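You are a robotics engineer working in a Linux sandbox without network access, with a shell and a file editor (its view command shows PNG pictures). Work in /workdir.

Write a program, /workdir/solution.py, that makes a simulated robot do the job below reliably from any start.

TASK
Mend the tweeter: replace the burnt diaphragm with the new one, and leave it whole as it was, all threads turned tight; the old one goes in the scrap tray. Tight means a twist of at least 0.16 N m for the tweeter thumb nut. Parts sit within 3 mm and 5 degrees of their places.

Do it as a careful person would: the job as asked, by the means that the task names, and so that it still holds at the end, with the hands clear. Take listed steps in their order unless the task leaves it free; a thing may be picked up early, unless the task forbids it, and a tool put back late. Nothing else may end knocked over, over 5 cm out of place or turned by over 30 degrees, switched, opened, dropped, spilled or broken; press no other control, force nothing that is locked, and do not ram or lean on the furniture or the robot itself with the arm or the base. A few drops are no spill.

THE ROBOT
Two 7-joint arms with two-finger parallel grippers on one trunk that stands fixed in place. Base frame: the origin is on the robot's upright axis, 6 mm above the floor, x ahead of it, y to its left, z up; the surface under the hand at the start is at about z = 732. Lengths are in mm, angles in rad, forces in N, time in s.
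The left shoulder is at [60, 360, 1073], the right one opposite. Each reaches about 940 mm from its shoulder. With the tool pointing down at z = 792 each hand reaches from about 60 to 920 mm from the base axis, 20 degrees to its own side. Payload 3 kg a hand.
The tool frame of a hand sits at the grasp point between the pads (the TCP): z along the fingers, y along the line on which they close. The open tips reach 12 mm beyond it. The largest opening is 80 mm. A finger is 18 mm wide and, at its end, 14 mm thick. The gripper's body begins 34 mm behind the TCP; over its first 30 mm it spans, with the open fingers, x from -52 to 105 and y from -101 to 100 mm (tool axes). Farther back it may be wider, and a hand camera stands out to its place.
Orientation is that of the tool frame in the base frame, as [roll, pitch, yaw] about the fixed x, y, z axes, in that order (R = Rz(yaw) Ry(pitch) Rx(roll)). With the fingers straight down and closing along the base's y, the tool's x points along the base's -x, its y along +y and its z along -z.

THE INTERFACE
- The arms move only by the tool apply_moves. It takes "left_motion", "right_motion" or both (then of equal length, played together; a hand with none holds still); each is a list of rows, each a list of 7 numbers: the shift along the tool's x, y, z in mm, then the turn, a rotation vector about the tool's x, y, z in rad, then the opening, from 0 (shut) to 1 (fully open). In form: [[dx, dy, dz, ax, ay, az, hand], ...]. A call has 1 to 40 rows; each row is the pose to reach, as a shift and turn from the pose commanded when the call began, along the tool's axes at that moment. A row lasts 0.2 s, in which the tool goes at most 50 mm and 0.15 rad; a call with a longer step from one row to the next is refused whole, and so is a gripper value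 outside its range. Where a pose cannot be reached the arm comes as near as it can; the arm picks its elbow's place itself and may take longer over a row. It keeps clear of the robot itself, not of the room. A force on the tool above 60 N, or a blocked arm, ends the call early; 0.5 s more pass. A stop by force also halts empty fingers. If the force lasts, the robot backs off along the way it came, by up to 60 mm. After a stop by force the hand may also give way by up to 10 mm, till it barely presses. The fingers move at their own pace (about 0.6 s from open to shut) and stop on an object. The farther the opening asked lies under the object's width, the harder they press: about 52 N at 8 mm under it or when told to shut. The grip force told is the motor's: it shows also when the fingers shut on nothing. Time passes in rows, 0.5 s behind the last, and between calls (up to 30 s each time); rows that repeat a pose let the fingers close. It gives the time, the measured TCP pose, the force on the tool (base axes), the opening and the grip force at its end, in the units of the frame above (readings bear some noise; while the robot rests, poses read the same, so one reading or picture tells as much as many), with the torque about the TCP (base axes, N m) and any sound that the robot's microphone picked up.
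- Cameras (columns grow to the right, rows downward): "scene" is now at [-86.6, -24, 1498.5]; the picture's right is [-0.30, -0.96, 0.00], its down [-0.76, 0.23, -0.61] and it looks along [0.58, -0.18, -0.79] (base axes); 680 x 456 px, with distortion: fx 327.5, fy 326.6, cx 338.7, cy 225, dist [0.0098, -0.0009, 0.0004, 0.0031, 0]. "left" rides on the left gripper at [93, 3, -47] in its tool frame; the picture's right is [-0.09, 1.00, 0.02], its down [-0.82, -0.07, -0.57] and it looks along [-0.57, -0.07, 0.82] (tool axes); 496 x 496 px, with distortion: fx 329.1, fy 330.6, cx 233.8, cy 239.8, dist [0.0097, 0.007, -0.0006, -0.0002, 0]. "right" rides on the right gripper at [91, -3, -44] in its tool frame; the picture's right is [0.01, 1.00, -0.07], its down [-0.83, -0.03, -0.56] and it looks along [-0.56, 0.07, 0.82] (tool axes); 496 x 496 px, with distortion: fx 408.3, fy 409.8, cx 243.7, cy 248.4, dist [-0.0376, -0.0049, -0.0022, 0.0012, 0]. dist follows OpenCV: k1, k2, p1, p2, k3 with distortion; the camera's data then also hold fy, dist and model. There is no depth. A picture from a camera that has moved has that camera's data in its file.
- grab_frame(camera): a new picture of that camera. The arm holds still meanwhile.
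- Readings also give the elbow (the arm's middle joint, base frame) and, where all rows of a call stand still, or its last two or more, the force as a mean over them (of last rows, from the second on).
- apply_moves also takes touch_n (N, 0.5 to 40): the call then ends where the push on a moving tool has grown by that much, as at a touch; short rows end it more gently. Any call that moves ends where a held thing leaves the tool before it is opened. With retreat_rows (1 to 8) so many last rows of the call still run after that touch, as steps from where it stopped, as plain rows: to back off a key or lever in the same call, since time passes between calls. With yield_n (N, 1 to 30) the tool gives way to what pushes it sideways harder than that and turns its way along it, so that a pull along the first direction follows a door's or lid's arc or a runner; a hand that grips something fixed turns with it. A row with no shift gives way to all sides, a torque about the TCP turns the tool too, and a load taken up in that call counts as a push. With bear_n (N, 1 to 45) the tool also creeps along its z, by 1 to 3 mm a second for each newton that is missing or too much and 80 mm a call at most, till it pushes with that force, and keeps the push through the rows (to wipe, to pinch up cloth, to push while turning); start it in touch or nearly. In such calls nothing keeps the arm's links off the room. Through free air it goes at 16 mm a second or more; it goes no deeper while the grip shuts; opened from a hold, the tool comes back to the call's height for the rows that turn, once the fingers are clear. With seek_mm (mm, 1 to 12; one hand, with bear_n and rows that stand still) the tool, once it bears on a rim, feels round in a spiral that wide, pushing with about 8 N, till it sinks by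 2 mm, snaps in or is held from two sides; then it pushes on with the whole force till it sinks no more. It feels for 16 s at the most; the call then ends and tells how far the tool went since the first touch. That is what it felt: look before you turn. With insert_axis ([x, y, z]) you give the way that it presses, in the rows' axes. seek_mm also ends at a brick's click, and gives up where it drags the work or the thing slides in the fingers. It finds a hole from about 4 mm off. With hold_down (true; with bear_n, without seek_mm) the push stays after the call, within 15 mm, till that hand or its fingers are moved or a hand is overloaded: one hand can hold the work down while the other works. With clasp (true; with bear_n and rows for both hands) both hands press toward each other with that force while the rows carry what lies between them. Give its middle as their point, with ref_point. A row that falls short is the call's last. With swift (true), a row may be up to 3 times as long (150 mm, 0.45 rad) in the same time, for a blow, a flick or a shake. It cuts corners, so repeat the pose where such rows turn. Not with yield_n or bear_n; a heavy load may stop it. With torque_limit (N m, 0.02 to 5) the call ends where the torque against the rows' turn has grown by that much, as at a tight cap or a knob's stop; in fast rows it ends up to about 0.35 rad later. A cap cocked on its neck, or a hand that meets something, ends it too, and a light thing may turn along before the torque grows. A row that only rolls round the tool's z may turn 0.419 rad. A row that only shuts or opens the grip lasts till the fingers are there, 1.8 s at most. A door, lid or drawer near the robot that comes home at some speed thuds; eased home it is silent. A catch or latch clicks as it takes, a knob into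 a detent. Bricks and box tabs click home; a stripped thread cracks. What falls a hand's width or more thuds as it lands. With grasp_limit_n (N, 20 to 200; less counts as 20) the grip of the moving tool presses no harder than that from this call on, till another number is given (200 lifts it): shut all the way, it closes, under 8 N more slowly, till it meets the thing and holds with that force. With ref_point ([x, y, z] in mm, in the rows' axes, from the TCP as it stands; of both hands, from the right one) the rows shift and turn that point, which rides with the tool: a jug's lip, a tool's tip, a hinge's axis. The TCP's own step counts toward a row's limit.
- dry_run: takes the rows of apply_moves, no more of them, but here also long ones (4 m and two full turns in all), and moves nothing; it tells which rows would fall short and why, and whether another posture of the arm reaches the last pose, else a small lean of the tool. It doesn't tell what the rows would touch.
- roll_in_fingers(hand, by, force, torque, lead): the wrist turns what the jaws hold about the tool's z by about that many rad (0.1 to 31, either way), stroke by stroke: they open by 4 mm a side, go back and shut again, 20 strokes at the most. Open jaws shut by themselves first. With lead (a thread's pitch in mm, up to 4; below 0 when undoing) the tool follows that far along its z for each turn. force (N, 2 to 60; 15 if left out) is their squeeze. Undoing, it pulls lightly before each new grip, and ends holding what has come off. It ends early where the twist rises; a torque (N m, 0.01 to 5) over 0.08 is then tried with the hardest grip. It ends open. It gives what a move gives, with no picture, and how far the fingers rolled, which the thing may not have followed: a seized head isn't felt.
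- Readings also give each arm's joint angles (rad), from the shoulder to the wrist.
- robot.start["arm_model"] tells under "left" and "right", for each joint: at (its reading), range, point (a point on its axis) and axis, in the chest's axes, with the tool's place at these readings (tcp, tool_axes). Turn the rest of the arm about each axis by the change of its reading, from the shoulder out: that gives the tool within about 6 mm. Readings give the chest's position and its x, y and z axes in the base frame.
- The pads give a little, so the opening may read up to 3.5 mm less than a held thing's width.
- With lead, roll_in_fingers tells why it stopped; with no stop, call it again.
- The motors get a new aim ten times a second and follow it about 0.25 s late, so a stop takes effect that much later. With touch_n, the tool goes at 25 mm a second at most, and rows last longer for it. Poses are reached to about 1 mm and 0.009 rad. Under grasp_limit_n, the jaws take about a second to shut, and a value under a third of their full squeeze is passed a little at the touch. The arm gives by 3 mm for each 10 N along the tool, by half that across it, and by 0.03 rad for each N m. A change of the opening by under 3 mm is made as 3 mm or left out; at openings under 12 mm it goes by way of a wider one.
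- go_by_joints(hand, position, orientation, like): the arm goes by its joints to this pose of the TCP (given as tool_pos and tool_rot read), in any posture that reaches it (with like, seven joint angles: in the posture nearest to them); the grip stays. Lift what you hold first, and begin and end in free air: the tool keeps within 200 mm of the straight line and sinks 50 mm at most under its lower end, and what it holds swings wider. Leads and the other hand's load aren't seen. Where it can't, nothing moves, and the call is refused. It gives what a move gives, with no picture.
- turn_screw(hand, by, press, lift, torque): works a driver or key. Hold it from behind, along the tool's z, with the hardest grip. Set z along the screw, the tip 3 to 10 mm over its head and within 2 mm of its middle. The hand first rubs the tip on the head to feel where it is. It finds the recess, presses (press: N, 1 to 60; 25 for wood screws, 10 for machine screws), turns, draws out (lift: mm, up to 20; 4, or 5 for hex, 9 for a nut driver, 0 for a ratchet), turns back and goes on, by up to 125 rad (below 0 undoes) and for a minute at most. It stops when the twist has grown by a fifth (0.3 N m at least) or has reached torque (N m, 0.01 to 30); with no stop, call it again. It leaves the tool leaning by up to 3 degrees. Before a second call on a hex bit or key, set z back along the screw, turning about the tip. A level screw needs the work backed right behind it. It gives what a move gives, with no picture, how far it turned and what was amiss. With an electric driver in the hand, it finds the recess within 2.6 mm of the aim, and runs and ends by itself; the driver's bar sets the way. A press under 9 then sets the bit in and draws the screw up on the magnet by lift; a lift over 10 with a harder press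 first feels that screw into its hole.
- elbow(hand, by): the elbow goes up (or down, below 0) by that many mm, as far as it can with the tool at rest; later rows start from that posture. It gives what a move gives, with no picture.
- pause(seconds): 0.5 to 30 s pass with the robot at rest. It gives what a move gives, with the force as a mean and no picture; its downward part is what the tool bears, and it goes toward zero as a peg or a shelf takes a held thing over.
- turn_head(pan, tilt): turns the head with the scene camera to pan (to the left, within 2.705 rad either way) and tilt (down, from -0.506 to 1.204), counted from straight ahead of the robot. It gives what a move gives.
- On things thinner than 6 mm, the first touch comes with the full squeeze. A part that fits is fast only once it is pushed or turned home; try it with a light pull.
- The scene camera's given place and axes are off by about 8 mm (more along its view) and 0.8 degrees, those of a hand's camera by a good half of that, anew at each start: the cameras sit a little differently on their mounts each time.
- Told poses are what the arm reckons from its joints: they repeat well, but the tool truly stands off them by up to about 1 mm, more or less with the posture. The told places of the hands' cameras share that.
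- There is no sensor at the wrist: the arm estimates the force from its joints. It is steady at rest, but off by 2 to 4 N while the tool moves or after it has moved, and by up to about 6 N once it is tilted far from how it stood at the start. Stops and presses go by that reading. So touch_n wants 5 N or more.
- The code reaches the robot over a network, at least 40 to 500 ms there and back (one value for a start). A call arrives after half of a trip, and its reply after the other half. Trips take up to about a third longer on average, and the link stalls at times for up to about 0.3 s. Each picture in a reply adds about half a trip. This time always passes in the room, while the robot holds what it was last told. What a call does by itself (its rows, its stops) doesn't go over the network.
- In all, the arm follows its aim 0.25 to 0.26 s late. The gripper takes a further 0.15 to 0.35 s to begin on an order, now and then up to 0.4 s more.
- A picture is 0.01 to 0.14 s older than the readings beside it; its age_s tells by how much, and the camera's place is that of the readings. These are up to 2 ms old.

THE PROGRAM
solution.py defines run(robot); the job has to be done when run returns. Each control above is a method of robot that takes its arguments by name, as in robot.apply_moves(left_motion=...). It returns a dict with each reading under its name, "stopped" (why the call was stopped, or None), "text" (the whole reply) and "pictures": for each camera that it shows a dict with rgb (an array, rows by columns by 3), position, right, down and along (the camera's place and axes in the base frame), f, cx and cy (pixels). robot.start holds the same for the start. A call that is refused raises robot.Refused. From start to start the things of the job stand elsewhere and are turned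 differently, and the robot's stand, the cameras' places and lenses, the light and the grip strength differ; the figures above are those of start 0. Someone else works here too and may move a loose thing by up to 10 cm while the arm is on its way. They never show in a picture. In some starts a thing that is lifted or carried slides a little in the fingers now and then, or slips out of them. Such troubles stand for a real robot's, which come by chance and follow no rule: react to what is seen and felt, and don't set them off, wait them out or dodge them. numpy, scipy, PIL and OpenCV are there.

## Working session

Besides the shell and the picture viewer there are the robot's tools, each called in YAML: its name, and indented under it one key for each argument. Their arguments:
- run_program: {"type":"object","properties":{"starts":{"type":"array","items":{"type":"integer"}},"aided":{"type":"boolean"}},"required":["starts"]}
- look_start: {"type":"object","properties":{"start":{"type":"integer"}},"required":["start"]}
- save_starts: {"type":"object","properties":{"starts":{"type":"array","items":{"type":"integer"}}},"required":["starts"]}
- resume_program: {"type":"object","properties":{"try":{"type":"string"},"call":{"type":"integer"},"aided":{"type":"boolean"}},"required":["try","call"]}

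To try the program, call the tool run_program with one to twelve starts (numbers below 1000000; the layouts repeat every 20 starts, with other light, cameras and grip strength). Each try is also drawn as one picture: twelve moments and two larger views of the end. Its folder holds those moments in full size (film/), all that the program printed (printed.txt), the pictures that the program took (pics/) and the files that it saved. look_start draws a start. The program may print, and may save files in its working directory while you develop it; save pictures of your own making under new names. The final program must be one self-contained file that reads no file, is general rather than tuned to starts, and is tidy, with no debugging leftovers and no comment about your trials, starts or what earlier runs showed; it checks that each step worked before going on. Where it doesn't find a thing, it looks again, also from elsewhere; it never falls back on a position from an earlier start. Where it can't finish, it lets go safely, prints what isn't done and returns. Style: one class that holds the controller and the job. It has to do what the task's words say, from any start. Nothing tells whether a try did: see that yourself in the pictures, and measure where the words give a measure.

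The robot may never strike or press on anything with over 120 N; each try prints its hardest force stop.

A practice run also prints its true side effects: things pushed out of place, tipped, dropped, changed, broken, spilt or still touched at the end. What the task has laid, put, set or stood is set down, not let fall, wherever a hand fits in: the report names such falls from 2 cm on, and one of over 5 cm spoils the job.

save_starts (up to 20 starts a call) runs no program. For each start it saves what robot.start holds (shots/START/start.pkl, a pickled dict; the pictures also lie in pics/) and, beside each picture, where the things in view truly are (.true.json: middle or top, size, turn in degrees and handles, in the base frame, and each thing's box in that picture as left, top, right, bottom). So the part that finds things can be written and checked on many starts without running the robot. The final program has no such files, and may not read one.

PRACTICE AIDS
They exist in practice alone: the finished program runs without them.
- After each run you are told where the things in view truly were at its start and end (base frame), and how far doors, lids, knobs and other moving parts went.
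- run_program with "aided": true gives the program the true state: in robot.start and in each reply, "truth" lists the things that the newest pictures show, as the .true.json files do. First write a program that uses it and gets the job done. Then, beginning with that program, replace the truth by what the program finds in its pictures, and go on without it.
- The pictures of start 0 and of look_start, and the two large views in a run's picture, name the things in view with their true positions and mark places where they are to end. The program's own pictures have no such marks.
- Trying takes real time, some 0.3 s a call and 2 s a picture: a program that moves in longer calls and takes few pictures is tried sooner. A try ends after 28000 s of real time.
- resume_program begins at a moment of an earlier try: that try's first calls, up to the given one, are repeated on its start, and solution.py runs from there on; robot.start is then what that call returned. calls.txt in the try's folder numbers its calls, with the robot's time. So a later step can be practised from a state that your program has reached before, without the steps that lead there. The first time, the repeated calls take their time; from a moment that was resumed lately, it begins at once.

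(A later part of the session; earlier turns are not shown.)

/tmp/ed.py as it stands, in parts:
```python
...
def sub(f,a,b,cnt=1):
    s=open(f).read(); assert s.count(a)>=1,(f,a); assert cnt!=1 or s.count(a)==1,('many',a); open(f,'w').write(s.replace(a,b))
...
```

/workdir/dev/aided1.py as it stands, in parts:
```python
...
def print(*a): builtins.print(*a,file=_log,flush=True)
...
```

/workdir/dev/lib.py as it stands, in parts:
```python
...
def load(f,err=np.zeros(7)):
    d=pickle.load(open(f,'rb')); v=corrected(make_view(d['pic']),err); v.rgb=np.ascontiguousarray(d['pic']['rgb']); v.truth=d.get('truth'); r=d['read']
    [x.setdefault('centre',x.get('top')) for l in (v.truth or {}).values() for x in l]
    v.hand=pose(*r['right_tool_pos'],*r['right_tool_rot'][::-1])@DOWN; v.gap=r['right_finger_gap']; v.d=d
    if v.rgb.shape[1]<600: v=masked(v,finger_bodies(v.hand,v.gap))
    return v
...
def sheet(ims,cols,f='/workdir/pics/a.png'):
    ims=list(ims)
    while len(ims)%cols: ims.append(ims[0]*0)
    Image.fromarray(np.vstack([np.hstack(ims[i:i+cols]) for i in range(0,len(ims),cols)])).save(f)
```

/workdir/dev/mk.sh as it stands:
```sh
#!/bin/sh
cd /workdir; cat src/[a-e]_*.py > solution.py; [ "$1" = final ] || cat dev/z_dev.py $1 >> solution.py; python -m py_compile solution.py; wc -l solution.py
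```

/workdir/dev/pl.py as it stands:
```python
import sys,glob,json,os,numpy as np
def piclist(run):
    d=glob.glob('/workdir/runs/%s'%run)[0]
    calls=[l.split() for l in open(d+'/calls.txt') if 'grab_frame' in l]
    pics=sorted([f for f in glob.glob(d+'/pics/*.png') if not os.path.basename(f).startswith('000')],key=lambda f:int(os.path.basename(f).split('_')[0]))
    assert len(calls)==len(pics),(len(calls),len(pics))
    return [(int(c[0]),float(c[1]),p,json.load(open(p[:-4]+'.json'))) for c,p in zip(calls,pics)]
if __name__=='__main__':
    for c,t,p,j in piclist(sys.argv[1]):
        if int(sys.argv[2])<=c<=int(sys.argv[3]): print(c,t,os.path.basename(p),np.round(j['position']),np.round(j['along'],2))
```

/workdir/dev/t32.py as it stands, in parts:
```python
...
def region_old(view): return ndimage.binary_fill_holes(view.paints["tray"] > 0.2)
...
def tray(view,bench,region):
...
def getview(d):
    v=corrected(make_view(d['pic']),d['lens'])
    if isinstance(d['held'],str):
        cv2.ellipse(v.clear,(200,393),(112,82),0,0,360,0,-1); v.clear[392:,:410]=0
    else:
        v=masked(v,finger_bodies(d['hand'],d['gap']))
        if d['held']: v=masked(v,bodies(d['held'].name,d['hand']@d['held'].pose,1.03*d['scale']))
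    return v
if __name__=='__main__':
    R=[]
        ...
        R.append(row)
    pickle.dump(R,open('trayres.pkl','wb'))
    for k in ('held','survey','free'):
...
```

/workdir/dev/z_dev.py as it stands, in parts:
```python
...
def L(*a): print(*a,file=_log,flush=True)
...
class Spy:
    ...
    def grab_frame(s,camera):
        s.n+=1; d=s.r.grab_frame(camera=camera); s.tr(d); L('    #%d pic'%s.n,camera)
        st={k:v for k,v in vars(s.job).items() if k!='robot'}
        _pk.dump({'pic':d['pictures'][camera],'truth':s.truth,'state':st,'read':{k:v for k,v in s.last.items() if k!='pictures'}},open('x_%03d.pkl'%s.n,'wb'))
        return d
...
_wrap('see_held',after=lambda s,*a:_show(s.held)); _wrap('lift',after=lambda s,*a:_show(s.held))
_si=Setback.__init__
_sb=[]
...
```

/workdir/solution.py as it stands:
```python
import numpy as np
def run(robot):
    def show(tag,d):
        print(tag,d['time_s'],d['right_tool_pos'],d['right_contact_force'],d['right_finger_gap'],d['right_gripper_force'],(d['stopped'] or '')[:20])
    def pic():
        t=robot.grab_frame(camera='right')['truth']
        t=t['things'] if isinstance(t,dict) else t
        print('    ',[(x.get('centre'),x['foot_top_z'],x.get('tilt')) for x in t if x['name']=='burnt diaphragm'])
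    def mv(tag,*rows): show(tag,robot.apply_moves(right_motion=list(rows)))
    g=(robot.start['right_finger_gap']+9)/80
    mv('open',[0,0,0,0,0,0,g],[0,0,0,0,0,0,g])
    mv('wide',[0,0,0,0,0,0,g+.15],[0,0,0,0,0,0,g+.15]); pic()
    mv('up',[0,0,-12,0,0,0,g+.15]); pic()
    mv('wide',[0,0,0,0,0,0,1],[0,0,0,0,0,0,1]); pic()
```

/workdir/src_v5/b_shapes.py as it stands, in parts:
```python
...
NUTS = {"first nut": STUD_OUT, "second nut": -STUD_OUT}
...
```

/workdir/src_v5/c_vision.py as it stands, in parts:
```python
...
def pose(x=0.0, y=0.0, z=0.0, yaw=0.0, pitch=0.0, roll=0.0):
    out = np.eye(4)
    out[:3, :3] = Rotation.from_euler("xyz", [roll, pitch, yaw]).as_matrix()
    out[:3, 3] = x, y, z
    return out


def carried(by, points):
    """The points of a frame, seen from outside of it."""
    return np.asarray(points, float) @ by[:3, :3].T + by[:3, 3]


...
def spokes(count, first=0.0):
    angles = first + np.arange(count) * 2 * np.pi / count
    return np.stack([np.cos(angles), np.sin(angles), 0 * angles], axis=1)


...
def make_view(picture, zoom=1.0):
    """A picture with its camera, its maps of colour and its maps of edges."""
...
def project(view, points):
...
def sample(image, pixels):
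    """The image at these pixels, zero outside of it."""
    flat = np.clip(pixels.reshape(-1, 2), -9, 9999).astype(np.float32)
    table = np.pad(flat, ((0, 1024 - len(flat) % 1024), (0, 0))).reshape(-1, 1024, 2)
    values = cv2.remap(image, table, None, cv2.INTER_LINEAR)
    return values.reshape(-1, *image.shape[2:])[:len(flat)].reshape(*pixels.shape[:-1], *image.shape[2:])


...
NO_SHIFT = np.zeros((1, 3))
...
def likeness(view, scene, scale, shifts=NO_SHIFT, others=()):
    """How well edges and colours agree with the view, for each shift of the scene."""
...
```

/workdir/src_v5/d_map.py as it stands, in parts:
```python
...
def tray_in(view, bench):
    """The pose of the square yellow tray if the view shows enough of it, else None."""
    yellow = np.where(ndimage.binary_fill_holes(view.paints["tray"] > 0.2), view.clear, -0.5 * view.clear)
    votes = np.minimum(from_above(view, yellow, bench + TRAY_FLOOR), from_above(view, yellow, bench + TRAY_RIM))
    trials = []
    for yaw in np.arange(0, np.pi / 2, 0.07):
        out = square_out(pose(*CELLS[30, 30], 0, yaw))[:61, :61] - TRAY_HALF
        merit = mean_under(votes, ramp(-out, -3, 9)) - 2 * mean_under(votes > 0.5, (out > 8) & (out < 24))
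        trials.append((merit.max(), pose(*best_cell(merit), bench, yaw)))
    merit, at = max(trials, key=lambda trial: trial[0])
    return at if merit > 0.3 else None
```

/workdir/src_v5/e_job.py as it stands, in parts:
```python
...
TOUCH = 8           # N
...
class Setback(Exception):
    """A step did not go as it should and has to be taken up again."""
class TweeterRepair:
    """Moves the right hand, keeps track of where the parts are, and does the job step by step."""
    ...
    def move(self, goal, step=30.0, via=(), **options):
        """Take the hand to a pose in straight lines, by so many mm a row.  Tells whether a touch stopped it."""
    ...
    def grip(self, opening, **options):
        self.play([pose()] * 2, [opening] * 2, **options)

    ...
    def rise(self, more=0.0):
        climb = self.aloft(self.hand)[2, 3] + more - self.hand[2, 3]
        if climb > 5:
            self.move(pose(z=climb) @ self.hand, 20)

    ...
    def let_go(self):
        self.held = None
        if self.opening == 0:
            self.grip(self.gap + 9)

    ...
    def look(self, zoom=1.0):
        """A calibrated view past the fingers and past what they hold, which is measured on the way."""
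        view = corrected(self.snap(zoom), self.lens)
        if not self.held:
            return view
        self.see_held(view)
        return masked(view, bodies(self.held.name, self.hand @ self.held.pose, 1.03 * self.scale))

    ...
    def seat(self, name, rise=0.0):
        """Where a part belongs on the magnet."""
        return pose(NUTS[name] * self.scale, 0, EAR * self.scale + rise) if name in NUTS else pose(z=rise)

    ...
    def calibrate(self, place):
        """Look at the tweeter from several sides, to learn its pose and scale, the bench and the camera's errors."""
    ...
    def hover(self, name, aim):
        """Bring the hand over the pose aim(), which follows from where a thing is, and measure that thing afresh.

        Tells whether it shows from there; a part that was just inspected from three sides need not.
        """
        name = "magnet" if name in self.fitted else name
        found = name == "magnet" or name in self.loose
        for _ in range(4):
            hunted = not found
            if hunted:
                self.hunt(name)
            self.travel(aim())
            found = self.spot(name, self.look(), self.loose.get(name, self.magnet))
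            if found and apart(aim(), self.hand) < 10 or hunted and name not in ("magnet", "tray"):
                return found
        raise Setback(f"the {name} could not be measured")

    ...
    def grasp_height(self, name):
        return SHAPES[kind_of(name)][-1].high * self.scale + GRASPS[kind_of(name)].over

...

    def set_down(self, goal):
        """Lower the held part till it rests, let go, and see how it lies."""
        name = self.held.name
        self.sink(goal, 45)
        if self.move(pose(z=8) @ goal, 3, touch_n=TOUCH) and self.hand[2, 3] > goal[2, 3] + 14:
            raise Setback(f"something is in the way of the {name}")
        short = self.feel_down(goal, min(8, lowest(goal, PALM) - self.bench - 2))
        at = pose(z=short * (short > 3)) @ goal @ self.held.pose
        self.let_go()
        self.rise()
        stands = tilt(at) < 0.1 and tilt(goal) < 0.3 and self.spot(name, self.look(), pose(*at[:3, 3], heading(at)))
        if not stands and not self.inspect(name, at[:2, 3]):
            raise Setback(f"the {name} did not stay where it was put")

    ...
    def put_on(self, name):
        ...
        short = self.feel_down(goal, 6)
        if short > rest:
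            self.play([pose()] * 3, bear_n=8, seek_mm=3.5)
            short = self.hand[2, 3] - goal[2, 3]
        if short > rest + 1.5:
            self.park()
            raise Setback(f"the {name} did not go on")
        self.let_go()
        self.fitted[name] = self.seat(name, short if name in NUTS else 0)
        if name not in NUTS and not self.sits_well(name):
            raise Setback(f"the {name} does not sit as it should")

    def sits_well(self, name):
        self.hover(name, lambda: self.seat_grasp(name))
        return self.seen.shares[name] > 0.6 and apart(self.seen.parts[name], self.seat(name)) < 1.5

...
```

```bash
cd /workdir/dev && cat > t33.py <<'E'
src=open('t32.py').read().split("if __name__")[0]; exec(src)
R=pickle.load(open('trayres.pkl','rb'))
def region3(view):
    outlines,_=cv2.findContours(np.uint8(view.paints["tray"] > 0.2),cv2.RETR_EXTERNAL,cv2.CHAIN_APPROX_SIMPLE)
    out=np.zeros(view.clear.shape,np.uint8)
    for o in outlines: cv2.fillConvexPoly(out,cv2.convexHull(o),1)
    return (out>0)&(view.logs[...,0]>view.logs[...,1]-0.18)
ims=[]
for d,r in zip(D,R):
    if abs(r[2]-r[5])>0.04 or abs(r[3]-r[6])>3 and max(r[2],r[5])>.25:
        v=getview(d); m,at=tray(v,d['bench'],region3); e=norm(at[:2,3]-d['true'])
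        if abs(m-r[2])>.04 or abs(e-r[3])>3:
            print(r[:2],np.array(r[2:4]+r[5:7]+[m,e]))
            if (m<r[2]-.05 or e>r[3]+4) and max(m,r[2])>.3:
                im=np.ascontiguousarray(d['pic']['rgb']).copy(); g=region3(v); im[g&~ndimage.binary_erosion(g)]=(255,0,255); cv2.putText(im,d['tag'],(4,14),0,.5,(255,255,0)); ims.append(cv2.resize(im,(400,400)))
if ims: sheet(ims[:6],3)
E
python t33.py | tail -60
```

```text
['023_start87:178', 'free'] [0.9  3.   0.85 4.12 0.82 1.  ]
['023_start87:181', 'free'] [0.9  3.   0.87 6.4  0.85 1.  ]
['023_start87:185', 'free'] [ 0.39  4.12  0.46 18.36  0.41 15.  ]
['023_start87:189', 'free'] [ 0.29  4.12  0.36 13.    0.34 13.  ]
['023_start96:227', 'held'] [0.29 4.   0.5  4.   0.5  4.  ]
['023_start96:240', 'held'] [0.29 4.   0.51 4.   0.51 4.  ]
['023_start96:253', 'held'] [0.29 4.   0.48 4.   0.48 4.  ]
['023_start96:267', 'held'] [0.3  0.   0.49 0.   0.49 0.  ]
['023_start96:269', 'held'] [0.29 4.   0.48 4.   0.48 4.  ]
['023_start96:282', 'held'] [0.3  4.   0.49 4.   0.49 4.  ]
['023_start96:295', 'held'] [0.31 0.   0.51 0.   0.51 0.  ]
['025_start99:4', 'survey'] [  0.59   5.83   0.27 491.28   0.57  11.4 ]
['025_start99:6', 'survey'] [ 0.83  5.1   0.2  53.91  0.8   1.41]
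['025_start99:169', 'held'] [0.57 7.62 0.56 3.16 0.57 3.16]
['025_start99:179', 'free'] [  0.79   9.06   0.55 165.08   0.74   5.1 ]
['025_start99:180', 'free'] [0.79 5.1  0.52 3.16 0.75 5.1 ]
['027_start114:8', 'survey'] [ 0.67 13.93  0.8  22.85  0.67 17.72]
['027_start99:177', 'free'] [0.8  8.   0.99 0.   0.75 4.  ]
['027_start99:178', 'free'] [0.8  8.   0.51 5.66 0.74 8.  ]
['028_start134:10', 'survey'] [ 0.5  17.72  0.64 30.36  0.5  21.59]
['029_start108:160', 'free'] [  0.   176.08   0.05 434.19   0.05 434.19]
['029_start129:5', 'survey'] [0.8  1.   0.82 4.12 0.82 4.12]
['029_start132:160', 'free'] [  0.     9.22   0.3  514.13   0.22 509.37]
['029_start136:173', 'held'] [0.28 0.   0.44 4.   0.44 4.  ]
['029_start136:186', 'held'] [0.3  0.   0.45 0.   0.45 0.  ]
['032_start114:8', 'survey'] [ 0.68 13.04  0.8  22.85  0.68 17.72]
['164:174', 'held'] [0.26 8.94 0.5  8.94 0.49 8.94]
['164:188', 'held'] [0.23 8.94 0.49 8.94 0.49 8.94]
['164:215', 'held'] [0.21 8.94 0.49 8.94 0.48 8.94]
```

View /workdir/pics/a.png

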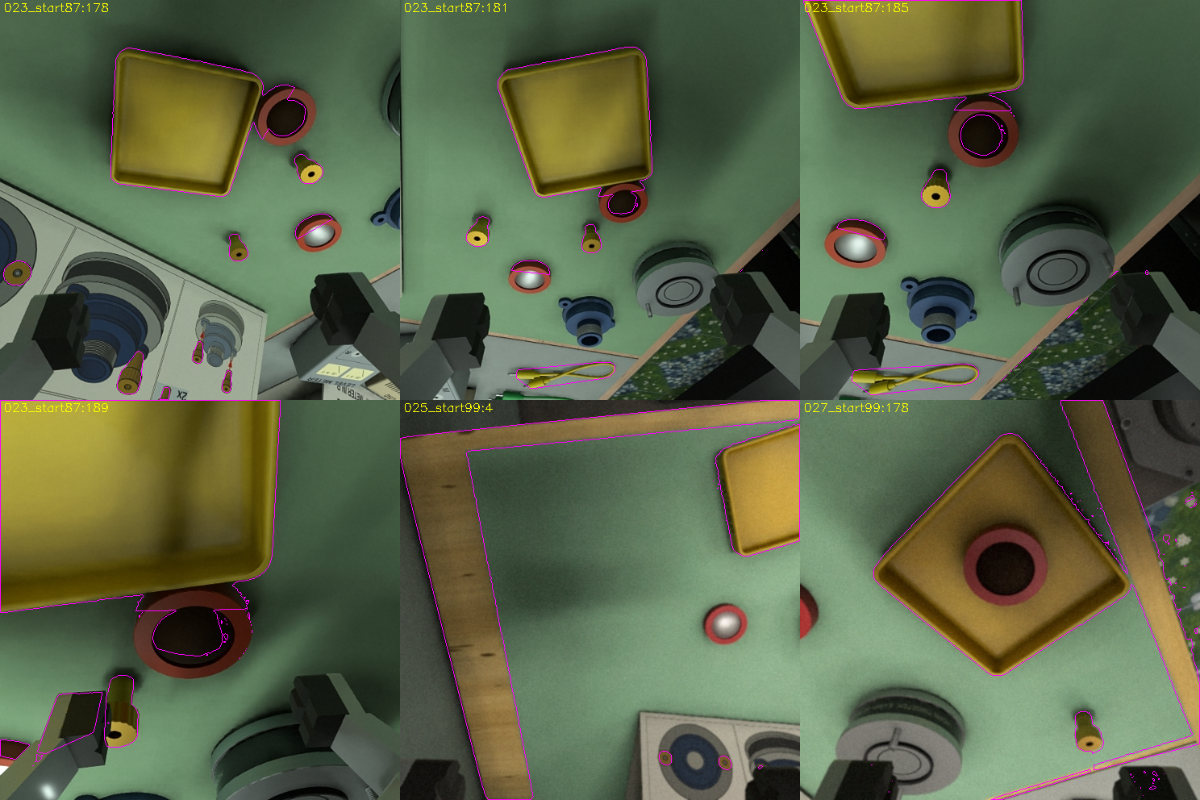

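```bash
cd /workdir/dev && cat > t34.py <<'E'
src=open('t33.py').read().split("ims=[]")[0]; exec(src)
seen=set(); M=[]
for d,r in zip(D,R):
    if r[1]=='held' and r[5]-r[2]>.03:
        v=getview(d); g=region3(v)&~region_old(v)&(v.clear>0); h=v.logs[g][:,::2]-v.logs[g][:,1:2]
        print(d['tag'],g.sum(),'red',np.percentile(h[:,0],[5,50,95]),'blue',np.percentile(h[:,1],[5,50,80,95]),'r-b',np.percentile(h[:,0]-h[:,1],[5,20,50]))
    run,n=d['tag'].split(':')
    if r[1]=='free' and run.split('_')[1] not in seen:
        seen.add(run.split('_')[1]); st=pickle.load(open('/workdir/runs/%s/x_%03d.pkl'%(run,int(n)),'rb'))['state']; v=getview(d)
        l=sample(v.logs,project(v,carried(st['magnet'],spokes(40)*36*d['scale']))); M.append(np.median(l[:,::2]-l[:,1:2],axis=0))
M=np.array(M); print(len(M),np.percentile(M,[0,5,50,95,100],axis=0).T,np.percentile(M[:,0]-M[:,1],[0,5,50,95,100]))
E
python t34.py
```

```text
023_start96:227 11113 red [0.01 0.2  0.23] blue [-0.39 -0.32 -0.27 -0.24] r-b [0.31 0.46 0.51]
023_start96:240 11191 red [0.04 0.19 0.23] blue [-0.39 -0.3  -0.26 -0.23] r-b [0.37 0.43 0.48]
023_start96:253 9604 red [0.   0.19 0.23] blue [-0.39 -0.3  -0.26 -0.24] r-b [0.3  0.44 0.48]
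023_start96:267 9631 red [0.03 0.19 0.23] blue [-0.39 -0.31 -0.27 -0.25] r-b [0.36 0.45 0.49]
023_start96:269 9673 red [0.01 0.19 0.23] blue [-0.39 -0.31 -0.27 -0.24] r-b [0.33 0.44 0.49]
023_start96:282 9909 red [-0.01  0.19  0.23] blue [-0.39 -0.31 -0.27 -0.23] r-b [0.29 0.44 0.49]
023_start96:295 10229 red [0.   0.19 0.23] blue [-0.39 -0.31 -0.27 -0.24] r-b [0.3  0.44 0.5 ]
029_start136:173 9463 red [-0.05  0.1   0.12] blue [-0.39 -0.35 -0.32 -0.3 ] r-b [0.32 0.41 0.44]
029_start136:186 8916 red [-0.05  0.1   0.12] blue [-0.39 -0.36 -0.33 -0.3 ] r-b [0.31 0.42 0.45]
164:174 8338 red [-0.08  0.13  0.15] blue [-0.39 -0.34 -0.3  -0.27] r-b [0.28 0.41 0.45]
164:188 9192 red [-0.06  0.13  0.15] blue [-0.39 -0.33 -0.3  -0.27] r-b [0.31 0.41 0.45]
164:215 9565 red [-0.07  0.13  0.15] blue [-0.39 -0.34 -0.3  -0.28] r-b [0.29 0.42 0.45]
59 [[-0.13 -0.1  -0.04  0.04  0.06]
 [-0.09 -0.07  0.02  0.11  0.17]] [-0.3  -0.19 -0.04  0.06  0.07]
```

```bash
cd /workdir/dev && cat ed.py && cat > /tmp/e.py <<'E'
exec(open('ed.py').read())
sub(M,'''    """The pose of the square yellow tray if the view shows enough of it, else None."""
    yellow = np.where(ndimage.binary_fill_holes(view.paints["tray"] > 0.2), view.clear, -0.5 * view.clear)
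''','''    """The pose of the square yellow tray if the view shows enough of it, else None.

    Glare pales its floor, so any warm colour counts within the hull of a yellow patch.
    """
    patches = np.uint8(view.paints["tray"] > 0.2)
    for border in cv2.findContours(patches, cv2.RETR_EXTERNAL, cv2.CHAIN_APPROX_SIMPLE)[0]:
        cv2.fillConvexPoly(patches, cv2.convexHull(border), 1)
    warm = view.logs[..., 0] - view.logs[..., 2] > 0.2
    yellow = np.where(ndimage.binary_fill_holes(patches & warm), view.clear, -0.5 * view.clear)
''')
sub(J,'''        Tells whether it shows from there; a part that was just inspected from three sides need not.''','''        Tells whether it shows from there; a loose thing that a search has just found need not.''')
sub(J,'''or hunted and name not in ("magnet", "tray"):''','''or hunted and name != "magnet":''')
sub(J,'''    def set_down(self, goal):''','''    def leave(self):
        """Let go of the held part and see that it stays.  Where it clings to a pad, lower it again and open wider."""
        low, scene = self.hand, [(self.held.name, self.hand @ self.held.pose)]
        shifts = np.array([aside * low[:3, 1] + [0, 0, up] for aside, up in product(range(-14, 15), range(-2, 14))])
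        self.let_go()
        for _ in range(6):
            self.move(pose(z=12) @ low, 6)
            merits = likeness(self.look(), scene, self.scale, shifts)
            if merits.max() < 0.7 or shifts[merits.argmax(), 2] < 7:
                return
            self.move(low, 3, touch_n=TOUCH)
            self.grip(min(self.opening + 12, 80))

    def set_down(self, goal):''')
sub(J,'''@ goal @ self.held.pose
        self.let_go()
''','''@ goal @ self.held.pose
        self.leave()
''')
E
python /tmp/e.py; cat > t35.py <<'E'
src=open('t32.py').read().split("if __name__")[0]; exec(src)
R=pickle.load(open('trayres.pkl','rb')); E={}
for d,r in zip(D,R):
    at=tray_in(getview(d),d['bench']); e=None if at is None else norm(at[:2,3]-d['true'])
    E.setdefault(r[1],[]).append(np.nan if e is None else e)
    if (e is None)!=(r[2]<=.3) or e and e>10: print(r[:2],np.array(r[2:4]),e)
for k,v in E.items(): print(k,len(v),np.isfinite(v).sum(),np.nanpercentile(v,[50,90,99,100]))
E
python t35.py
```

```text
import re
def sub(f,a,b,cnt=1):
    s=open(f).read(); assert s.count(a)>=1,(f,a); assert cnt!=1 or s.count(a)==1,('many',a); open(f,'w').write(s.replace(a,b))
def method(name,new,f='/workdir/src/e_job.py',ind='    '):
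    s=open(f).read()
    m=re.search(r'^%sdef %s\(.*?(?=^%s(def |@|# ---)|^\S|\Z)'%(ind,name,ind),s,re.S|re.M) if ind else re.search(r'^def %s\(.*?\n(?=^\S|\Z)'%name,s,re.S|re.M)
    assert m,name
    old=m.group(0); tail=old[len(old.rstrip('\n')):]
    open(f,'w').write(s[:m.start()]+(new.strip('\n')+tail if new else '')+s[m.end():])
J='/workdir/src/e_job.py'; V='/workdir/src/c_vision.py'; B='/workdir/src/b_shapes.py'; M='/workdir/src/d_map.py'
['023_start87:185', 'free'] [0.39 4.12] 15.0
['023_start87:189', 'free'] [0.29 4.12] 13.0
['023_start96:227', 'held'] [0.29 4.  ] 4.0
['023_start96:240', 'held'] [0.29 4.  ] 4.0
['023_start96:253', 'held'] [0.29 4.  ] 4.0
['023_start96:267', 'held'] [0.3 0. ] 0.0
['023_start96:269', 'held'] [0.29 4.  ] 4.0
['025_start99:4', 'survey'] [0.59 5.83] 11.40175425099138
['027_start114:8', 'survey'] [ 0.67 13.93] 13.92838827718412
['027_start116:8', 'survey'] [0.3 4. ] 4.0
['027_start99:4', 'survey'] [ 0.6 11.4] 11.40175425099138
['028_start134:10', 'survey'] [ 0.5  17.72] 21.587033144922902
['029_start136:173', 'held'] [0.28 0.  ] 4.0
['032_start114:8', 'survey'] [ 0.68 13.04] 13.038404810405298
['164:174', 'held'] [0.26 8.94] 8.94427190999916
['164:188', 'held'] [0.23 8.94] 8.94427190999916
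['164:215', 'held'] [0.21 8.94] 8.94427190999916
survey 198 188 [ 2.    4.   13.15 21.59]
free 350 149 [ 1.41  3.16 10.6  15.  ]
held 95 94 [3.   6.08 8.94 8.94]
```

```bash
cd /workdir && dev/mk.sh final && cat >> solution.py <<'E'
_lk=likeness
def likeness(view, scene, scale, shifts=NO_SHIFT, others=()):
    m=_lk(view,scene,scale,shifts,others)
    if len(shifts)==29*16: print('merit',m.max(),shifts[m.argmax()],'low',m[shifts[:,2]<7].max(),'high',m[shifts[:,2]>=7].max())
    return m
def run(robot):
    job=TweeterRepair(robot); job.scale=1.05; job.bench=744; job.opening=0
    job.held=SimpleNamespace(name='old diaphragm',gap=job.gap,scale=1.05,pose=pose(z=-job.grasp_height('old diaphragm')))
    job.look(); print(job.held.pose[:3,3])
    job.leave(); job.rise(); print(job.gap)
    t=robot.grab_frame(camera='right')['truth']; t=t['things'] if isinstance(t,dict) else t
    print([(x.get('centre'),x['foot_top_z'],x.get('tilt')) for x in t if x['name']=='burnt diaphragm'])
E
```

```text
1399 solution.py
```

resume_program:
  try: "033_start167"
  call: 180
  aided: true

```text
start 167: the program ran to its end; ended at 439 s after 7 calls; force stops 0; side effects: hd burnt is still touched; picture: runs/037_start167/film.png
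truly, at the start (base frame, mm): horn tweeter magnet middle [523.0, -145.0, 771.0], turned -123.0 degrees; throat cover middle [523.0, -145.0, 800.0], turned -123.0 degrees; new diaphragm middle [687.0, -74.0, 752.0], turned 129.0 degrees; tweeter thumb nut middle [546.0, -109.0, 798.0], turned -123.0 degrees; tweeter thumb nut middle [500.0, -180.0, 798.0], turned 51.0 degrees; burnt diaphragm middle [523.0, -145.0, 786.0], turned -123.0 degrees; scrap top [708.0, -278.0, 748.0], turned -145.0 degrees; scrap tray middle [708.0, -278.0, 755.0], turned -145.0 degrees; yellow patch lead middle [525.0, 134.0, 748.0]; yellow plug middle [618.0, 160.0, 751.0], turned -78.0 degrees; yellow plug middle [589.0, 185.0, 752.0], turned -39.0 degrees; green plug middle [617.0, 244.0, 751.0], turned -89.0 degrees; green patch lead middle [529.0, 269.0, 748.0]; level meter middle [777.0, 151.0, 771.0], turned -68.0 degrees; green plug middle [624.0, 270.0, 751.0], turned -102.0 degrees
truly, at the end (base frame, mm): horn tweeter magnet middle [522.0, -145.0, 771.0], turned -125.0 degrees; throat cover middle [585.0, -24.0, 766.0], turned 164.0 degrees; new diaphragm middle [687.0, -74.0, 752.0], turned 129.0 degrees; tweeter thumb nut middle [649.0, -168.0, 758.0], turned -5.0 degrees; tweeter thumb nut middle [711.0, -152.0, 758.0], turned 169.0 degrees; burnt diaphragm middle [713.0, -279.0, 894.0], turned -99.0 degrees; scrap top [708.0, -278.0, 748.0], turned -145.0 degrees; scrap tray middle [708.0, -278.0, 755.0], turned -145.0 degrees; leaflet middle [947.0, -198.0, 886.0], turned -83.0 degrees; orange plug middle [580.0, 370.0, 752.0], turned -66.0 degrees; green patch lead middle [529.0, 269.0, 748.0]; blue plug middle [576.0, 525.0, 752.0], turned -57.0 degrees; green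 plug middle [624.0, 270.0, 751.0], turned -102.0 degrees; green plug middle [617.0, 244.0, 751.0], turned -89.0 degrees; red patch lead middle [515.0, 606.0, 748.0]; yellow plug middle [589.0, 185.0, 752.0], turned -39.0 degrees
[  0.     0.   -17.13]
merit 0.45995483150940897 [ 0.  0. 12.] low 0.2844062732475642 high 0.45995483150940897
58.4
[([713.0, -279.0, 894.0], [886.0, 901.0], 0)]
```

```bash
cd /workdir/dev && cat > t36.py <<'E'
exec(open('lib.py').read())
from pl import piclist
P=[x for x in piclist('033_start167') if 'right' in x[2]][3:9]
job=TweeterRepair.__new__(TweeterRepair); job.scale,job.bench=1.1,735.
def snap():
    c,t,p,j=P.pop(0); j['rgb']=np.array(Image.open(p).convert('RGB')); v=make_view(j); v.clear[385:]=0; return v
job.snap=snap; job.move=lambda *a:0
print(job.calibrate([523,-145]),job.magnet[:3,3],job.scale,job.bench,job.lens.tolist())
s=open('../solution.py').read().replace('job.scale=1.05; job.bench=744','job.scale=%f; job.bench=%f; job.lens=np.array(%r)'%(job.scale,job.bench,job.lens.tolist())).replace('scale=1.05,pose','scale=job.scale,pose')
open('../solution.py','w').write(s)
E
python t36.py
```

```text
True [ 522.99 -145.42  778.92] 1.0204625028106034 745.8617033613594 [-2.255157569627975, -1.90640153039003, -2.3336120894977244, -0.004277108078059249, -0.001697386861164814, -0.004115726215992845, -0.0015790889331895159]
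```

resume_program:
  try: "033_start167"
  call: 180
  aided: true

```text
start 167: the program ran to its end; ended at 449 s after 15 calls; force stops 0; side effects: none; picture: runs/038_start167/film.png
truly, at the start (base frame, mm): horn tweeter magnet middle [523.0, -145.0, 771.0], turned -123.0 degrees; throat cover middle [523.0, -145.0, 800.0], turned -123.0 degrees; new diaphragm middle [687.0, -74.0, 752.0], turned 129.0 degrees; tweeter thumb nut middle [546.0, -109.0, 798.0], turned -123.0 degrees; tweeter thumb nut middle [500.0, -180.0, 798.0], turned 51.0 degrees; burnt diaphragm middle [523.0, -145.0, 786.0], turned -123.0 degrees; scrap top [708.0, -278.0, 748.0], turned -145.0 degrees; scrap tray middle [708.0, -278.0, 755.0], turned -145.0 degrees; yellow patch lead middle [525.0, 134.0, 748.0]; yellow plug middle [618.0, 160.0, 751.0], turned -78.0 degrees; yellow plug middle [589.0, 185.0, 752.0], turned -39.0 degrees; green plug middle [617.0, 244.0, 751.0], turned -89.0 degrees; green patch lead middle [529.0, 269.0, 748.0]; level meter middle [777.0, 151.0, 771.0], turned -68.0 degrees; green plug middle [624.0, 270.0, 751.0], turned -102.0 degrees
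truly, at the end (base frame, mm): horn tweeter magnet middle [522.0, -145.0, 771.0], turned -125.0 degrees; throat cover middle [585.0, -24.0, 766.0], turned 164.0 degrees; new diaphragm middle [687.0, -74.0, 752.0], turned 129.0 degrees; tweeter thumb nut middle [649.0, -168.0, 758.0], turned -5.0 degrees; tweeter thumb nut middle [711.0, -152.0, 758.0], turned 169.0 degrees; burnt diaphragm middle [720.0, -280.0, 756.0], turned -99.0 degrees; scrap top [708.0, -278.0, 748.0], turned -145.0 degrees; scrap tray middle [708.0, -278.0, 755.0], turned -145.0 degrees; leaflet middle [947.0, -198.0, 886.0], turned -83.0 degrees; orange plug middle [580.0, 370.0, 752.0], turned -66.0 degrees; green patch lead middle [529.0, 269.0, 748.0]; blue plug middle [576.0, 525.0, 752.0], turned -57.0 degrees; green plug middle [624.0, 270.0, 751.0], turned -102.0 degrees; green plug middle [617.0, 244.0, 751.0], turned -89.0 degrees; red patch lead middle [515.0, 606.0, 748.0]; yellow plug middle [589.0, 185.0, 752.0], turned -39.0 degrees
[  0.          0.        -16.8169078]
merit 0.7987801718035779 [ 3.95182624 -0.61836398 12.97362963] low 0.30568986853339236 high 0.7987801718035779
merit 0.7913853773422451 [ 9.87956559 -1.54590995 12.93407407] low 0.33425643705174785 high 0.7913853773422451
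merit 0.9042418703698286 [10.86752215 -1.70050095  0.92748148] low 0.9042418703698286 high 0.30754668850501166
79.6
[([720.0, -280.0, 756.0], [748.0, 763.0], 0)]
```

```bash
cd /workdir/dev && cat > /tmp/e.py <<'E'
exec(open('ed.py').read())
sub(J,"merits.max() < 0.7 or","merits.max() < 0.55 or")
sub(J,'''        self.let_go()
        self.fitted[name] = self.seat(name, short if name in NUTS else 0)
        if name not in NUTS and not self.sits_well(name):
''','''        self.fitted[name] = self.seat(name, short if name in NUTS else 0)
        if name in NUTS:
            self.let_go()
            return
        self.leave()
        if not self.sits_well(name):
''')
sub('z_dev.py',"_si=Setback.__init__",'''_lk=likeness
def likeness(view, scene, scale, shifts=NO_SHIFT, others=()):
    m=_lk(view,scene,scale,shifts,others)
    if len(shifts)==29*16: L('  > LEAVE',scene[0][0],shifts[m.argmax()],'low %.2f high %.2f'%(m[shifts[:,2]<7].max(),m[shifts[:,2]>=7].max()))
    return m
_si=Setback.__init__''')
E
python /tmp/e.py; cd ..; dev/mk.sh; python dev/lint.py | grep -v "unused local"; df -h /workdir | tail -1
```

```text
1486 solution.py
unused globals {'run'}
unknown self. set() unused methods {'run', '__init__'}
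long []
/dev/vda        252G   18G   64G  22% /
```

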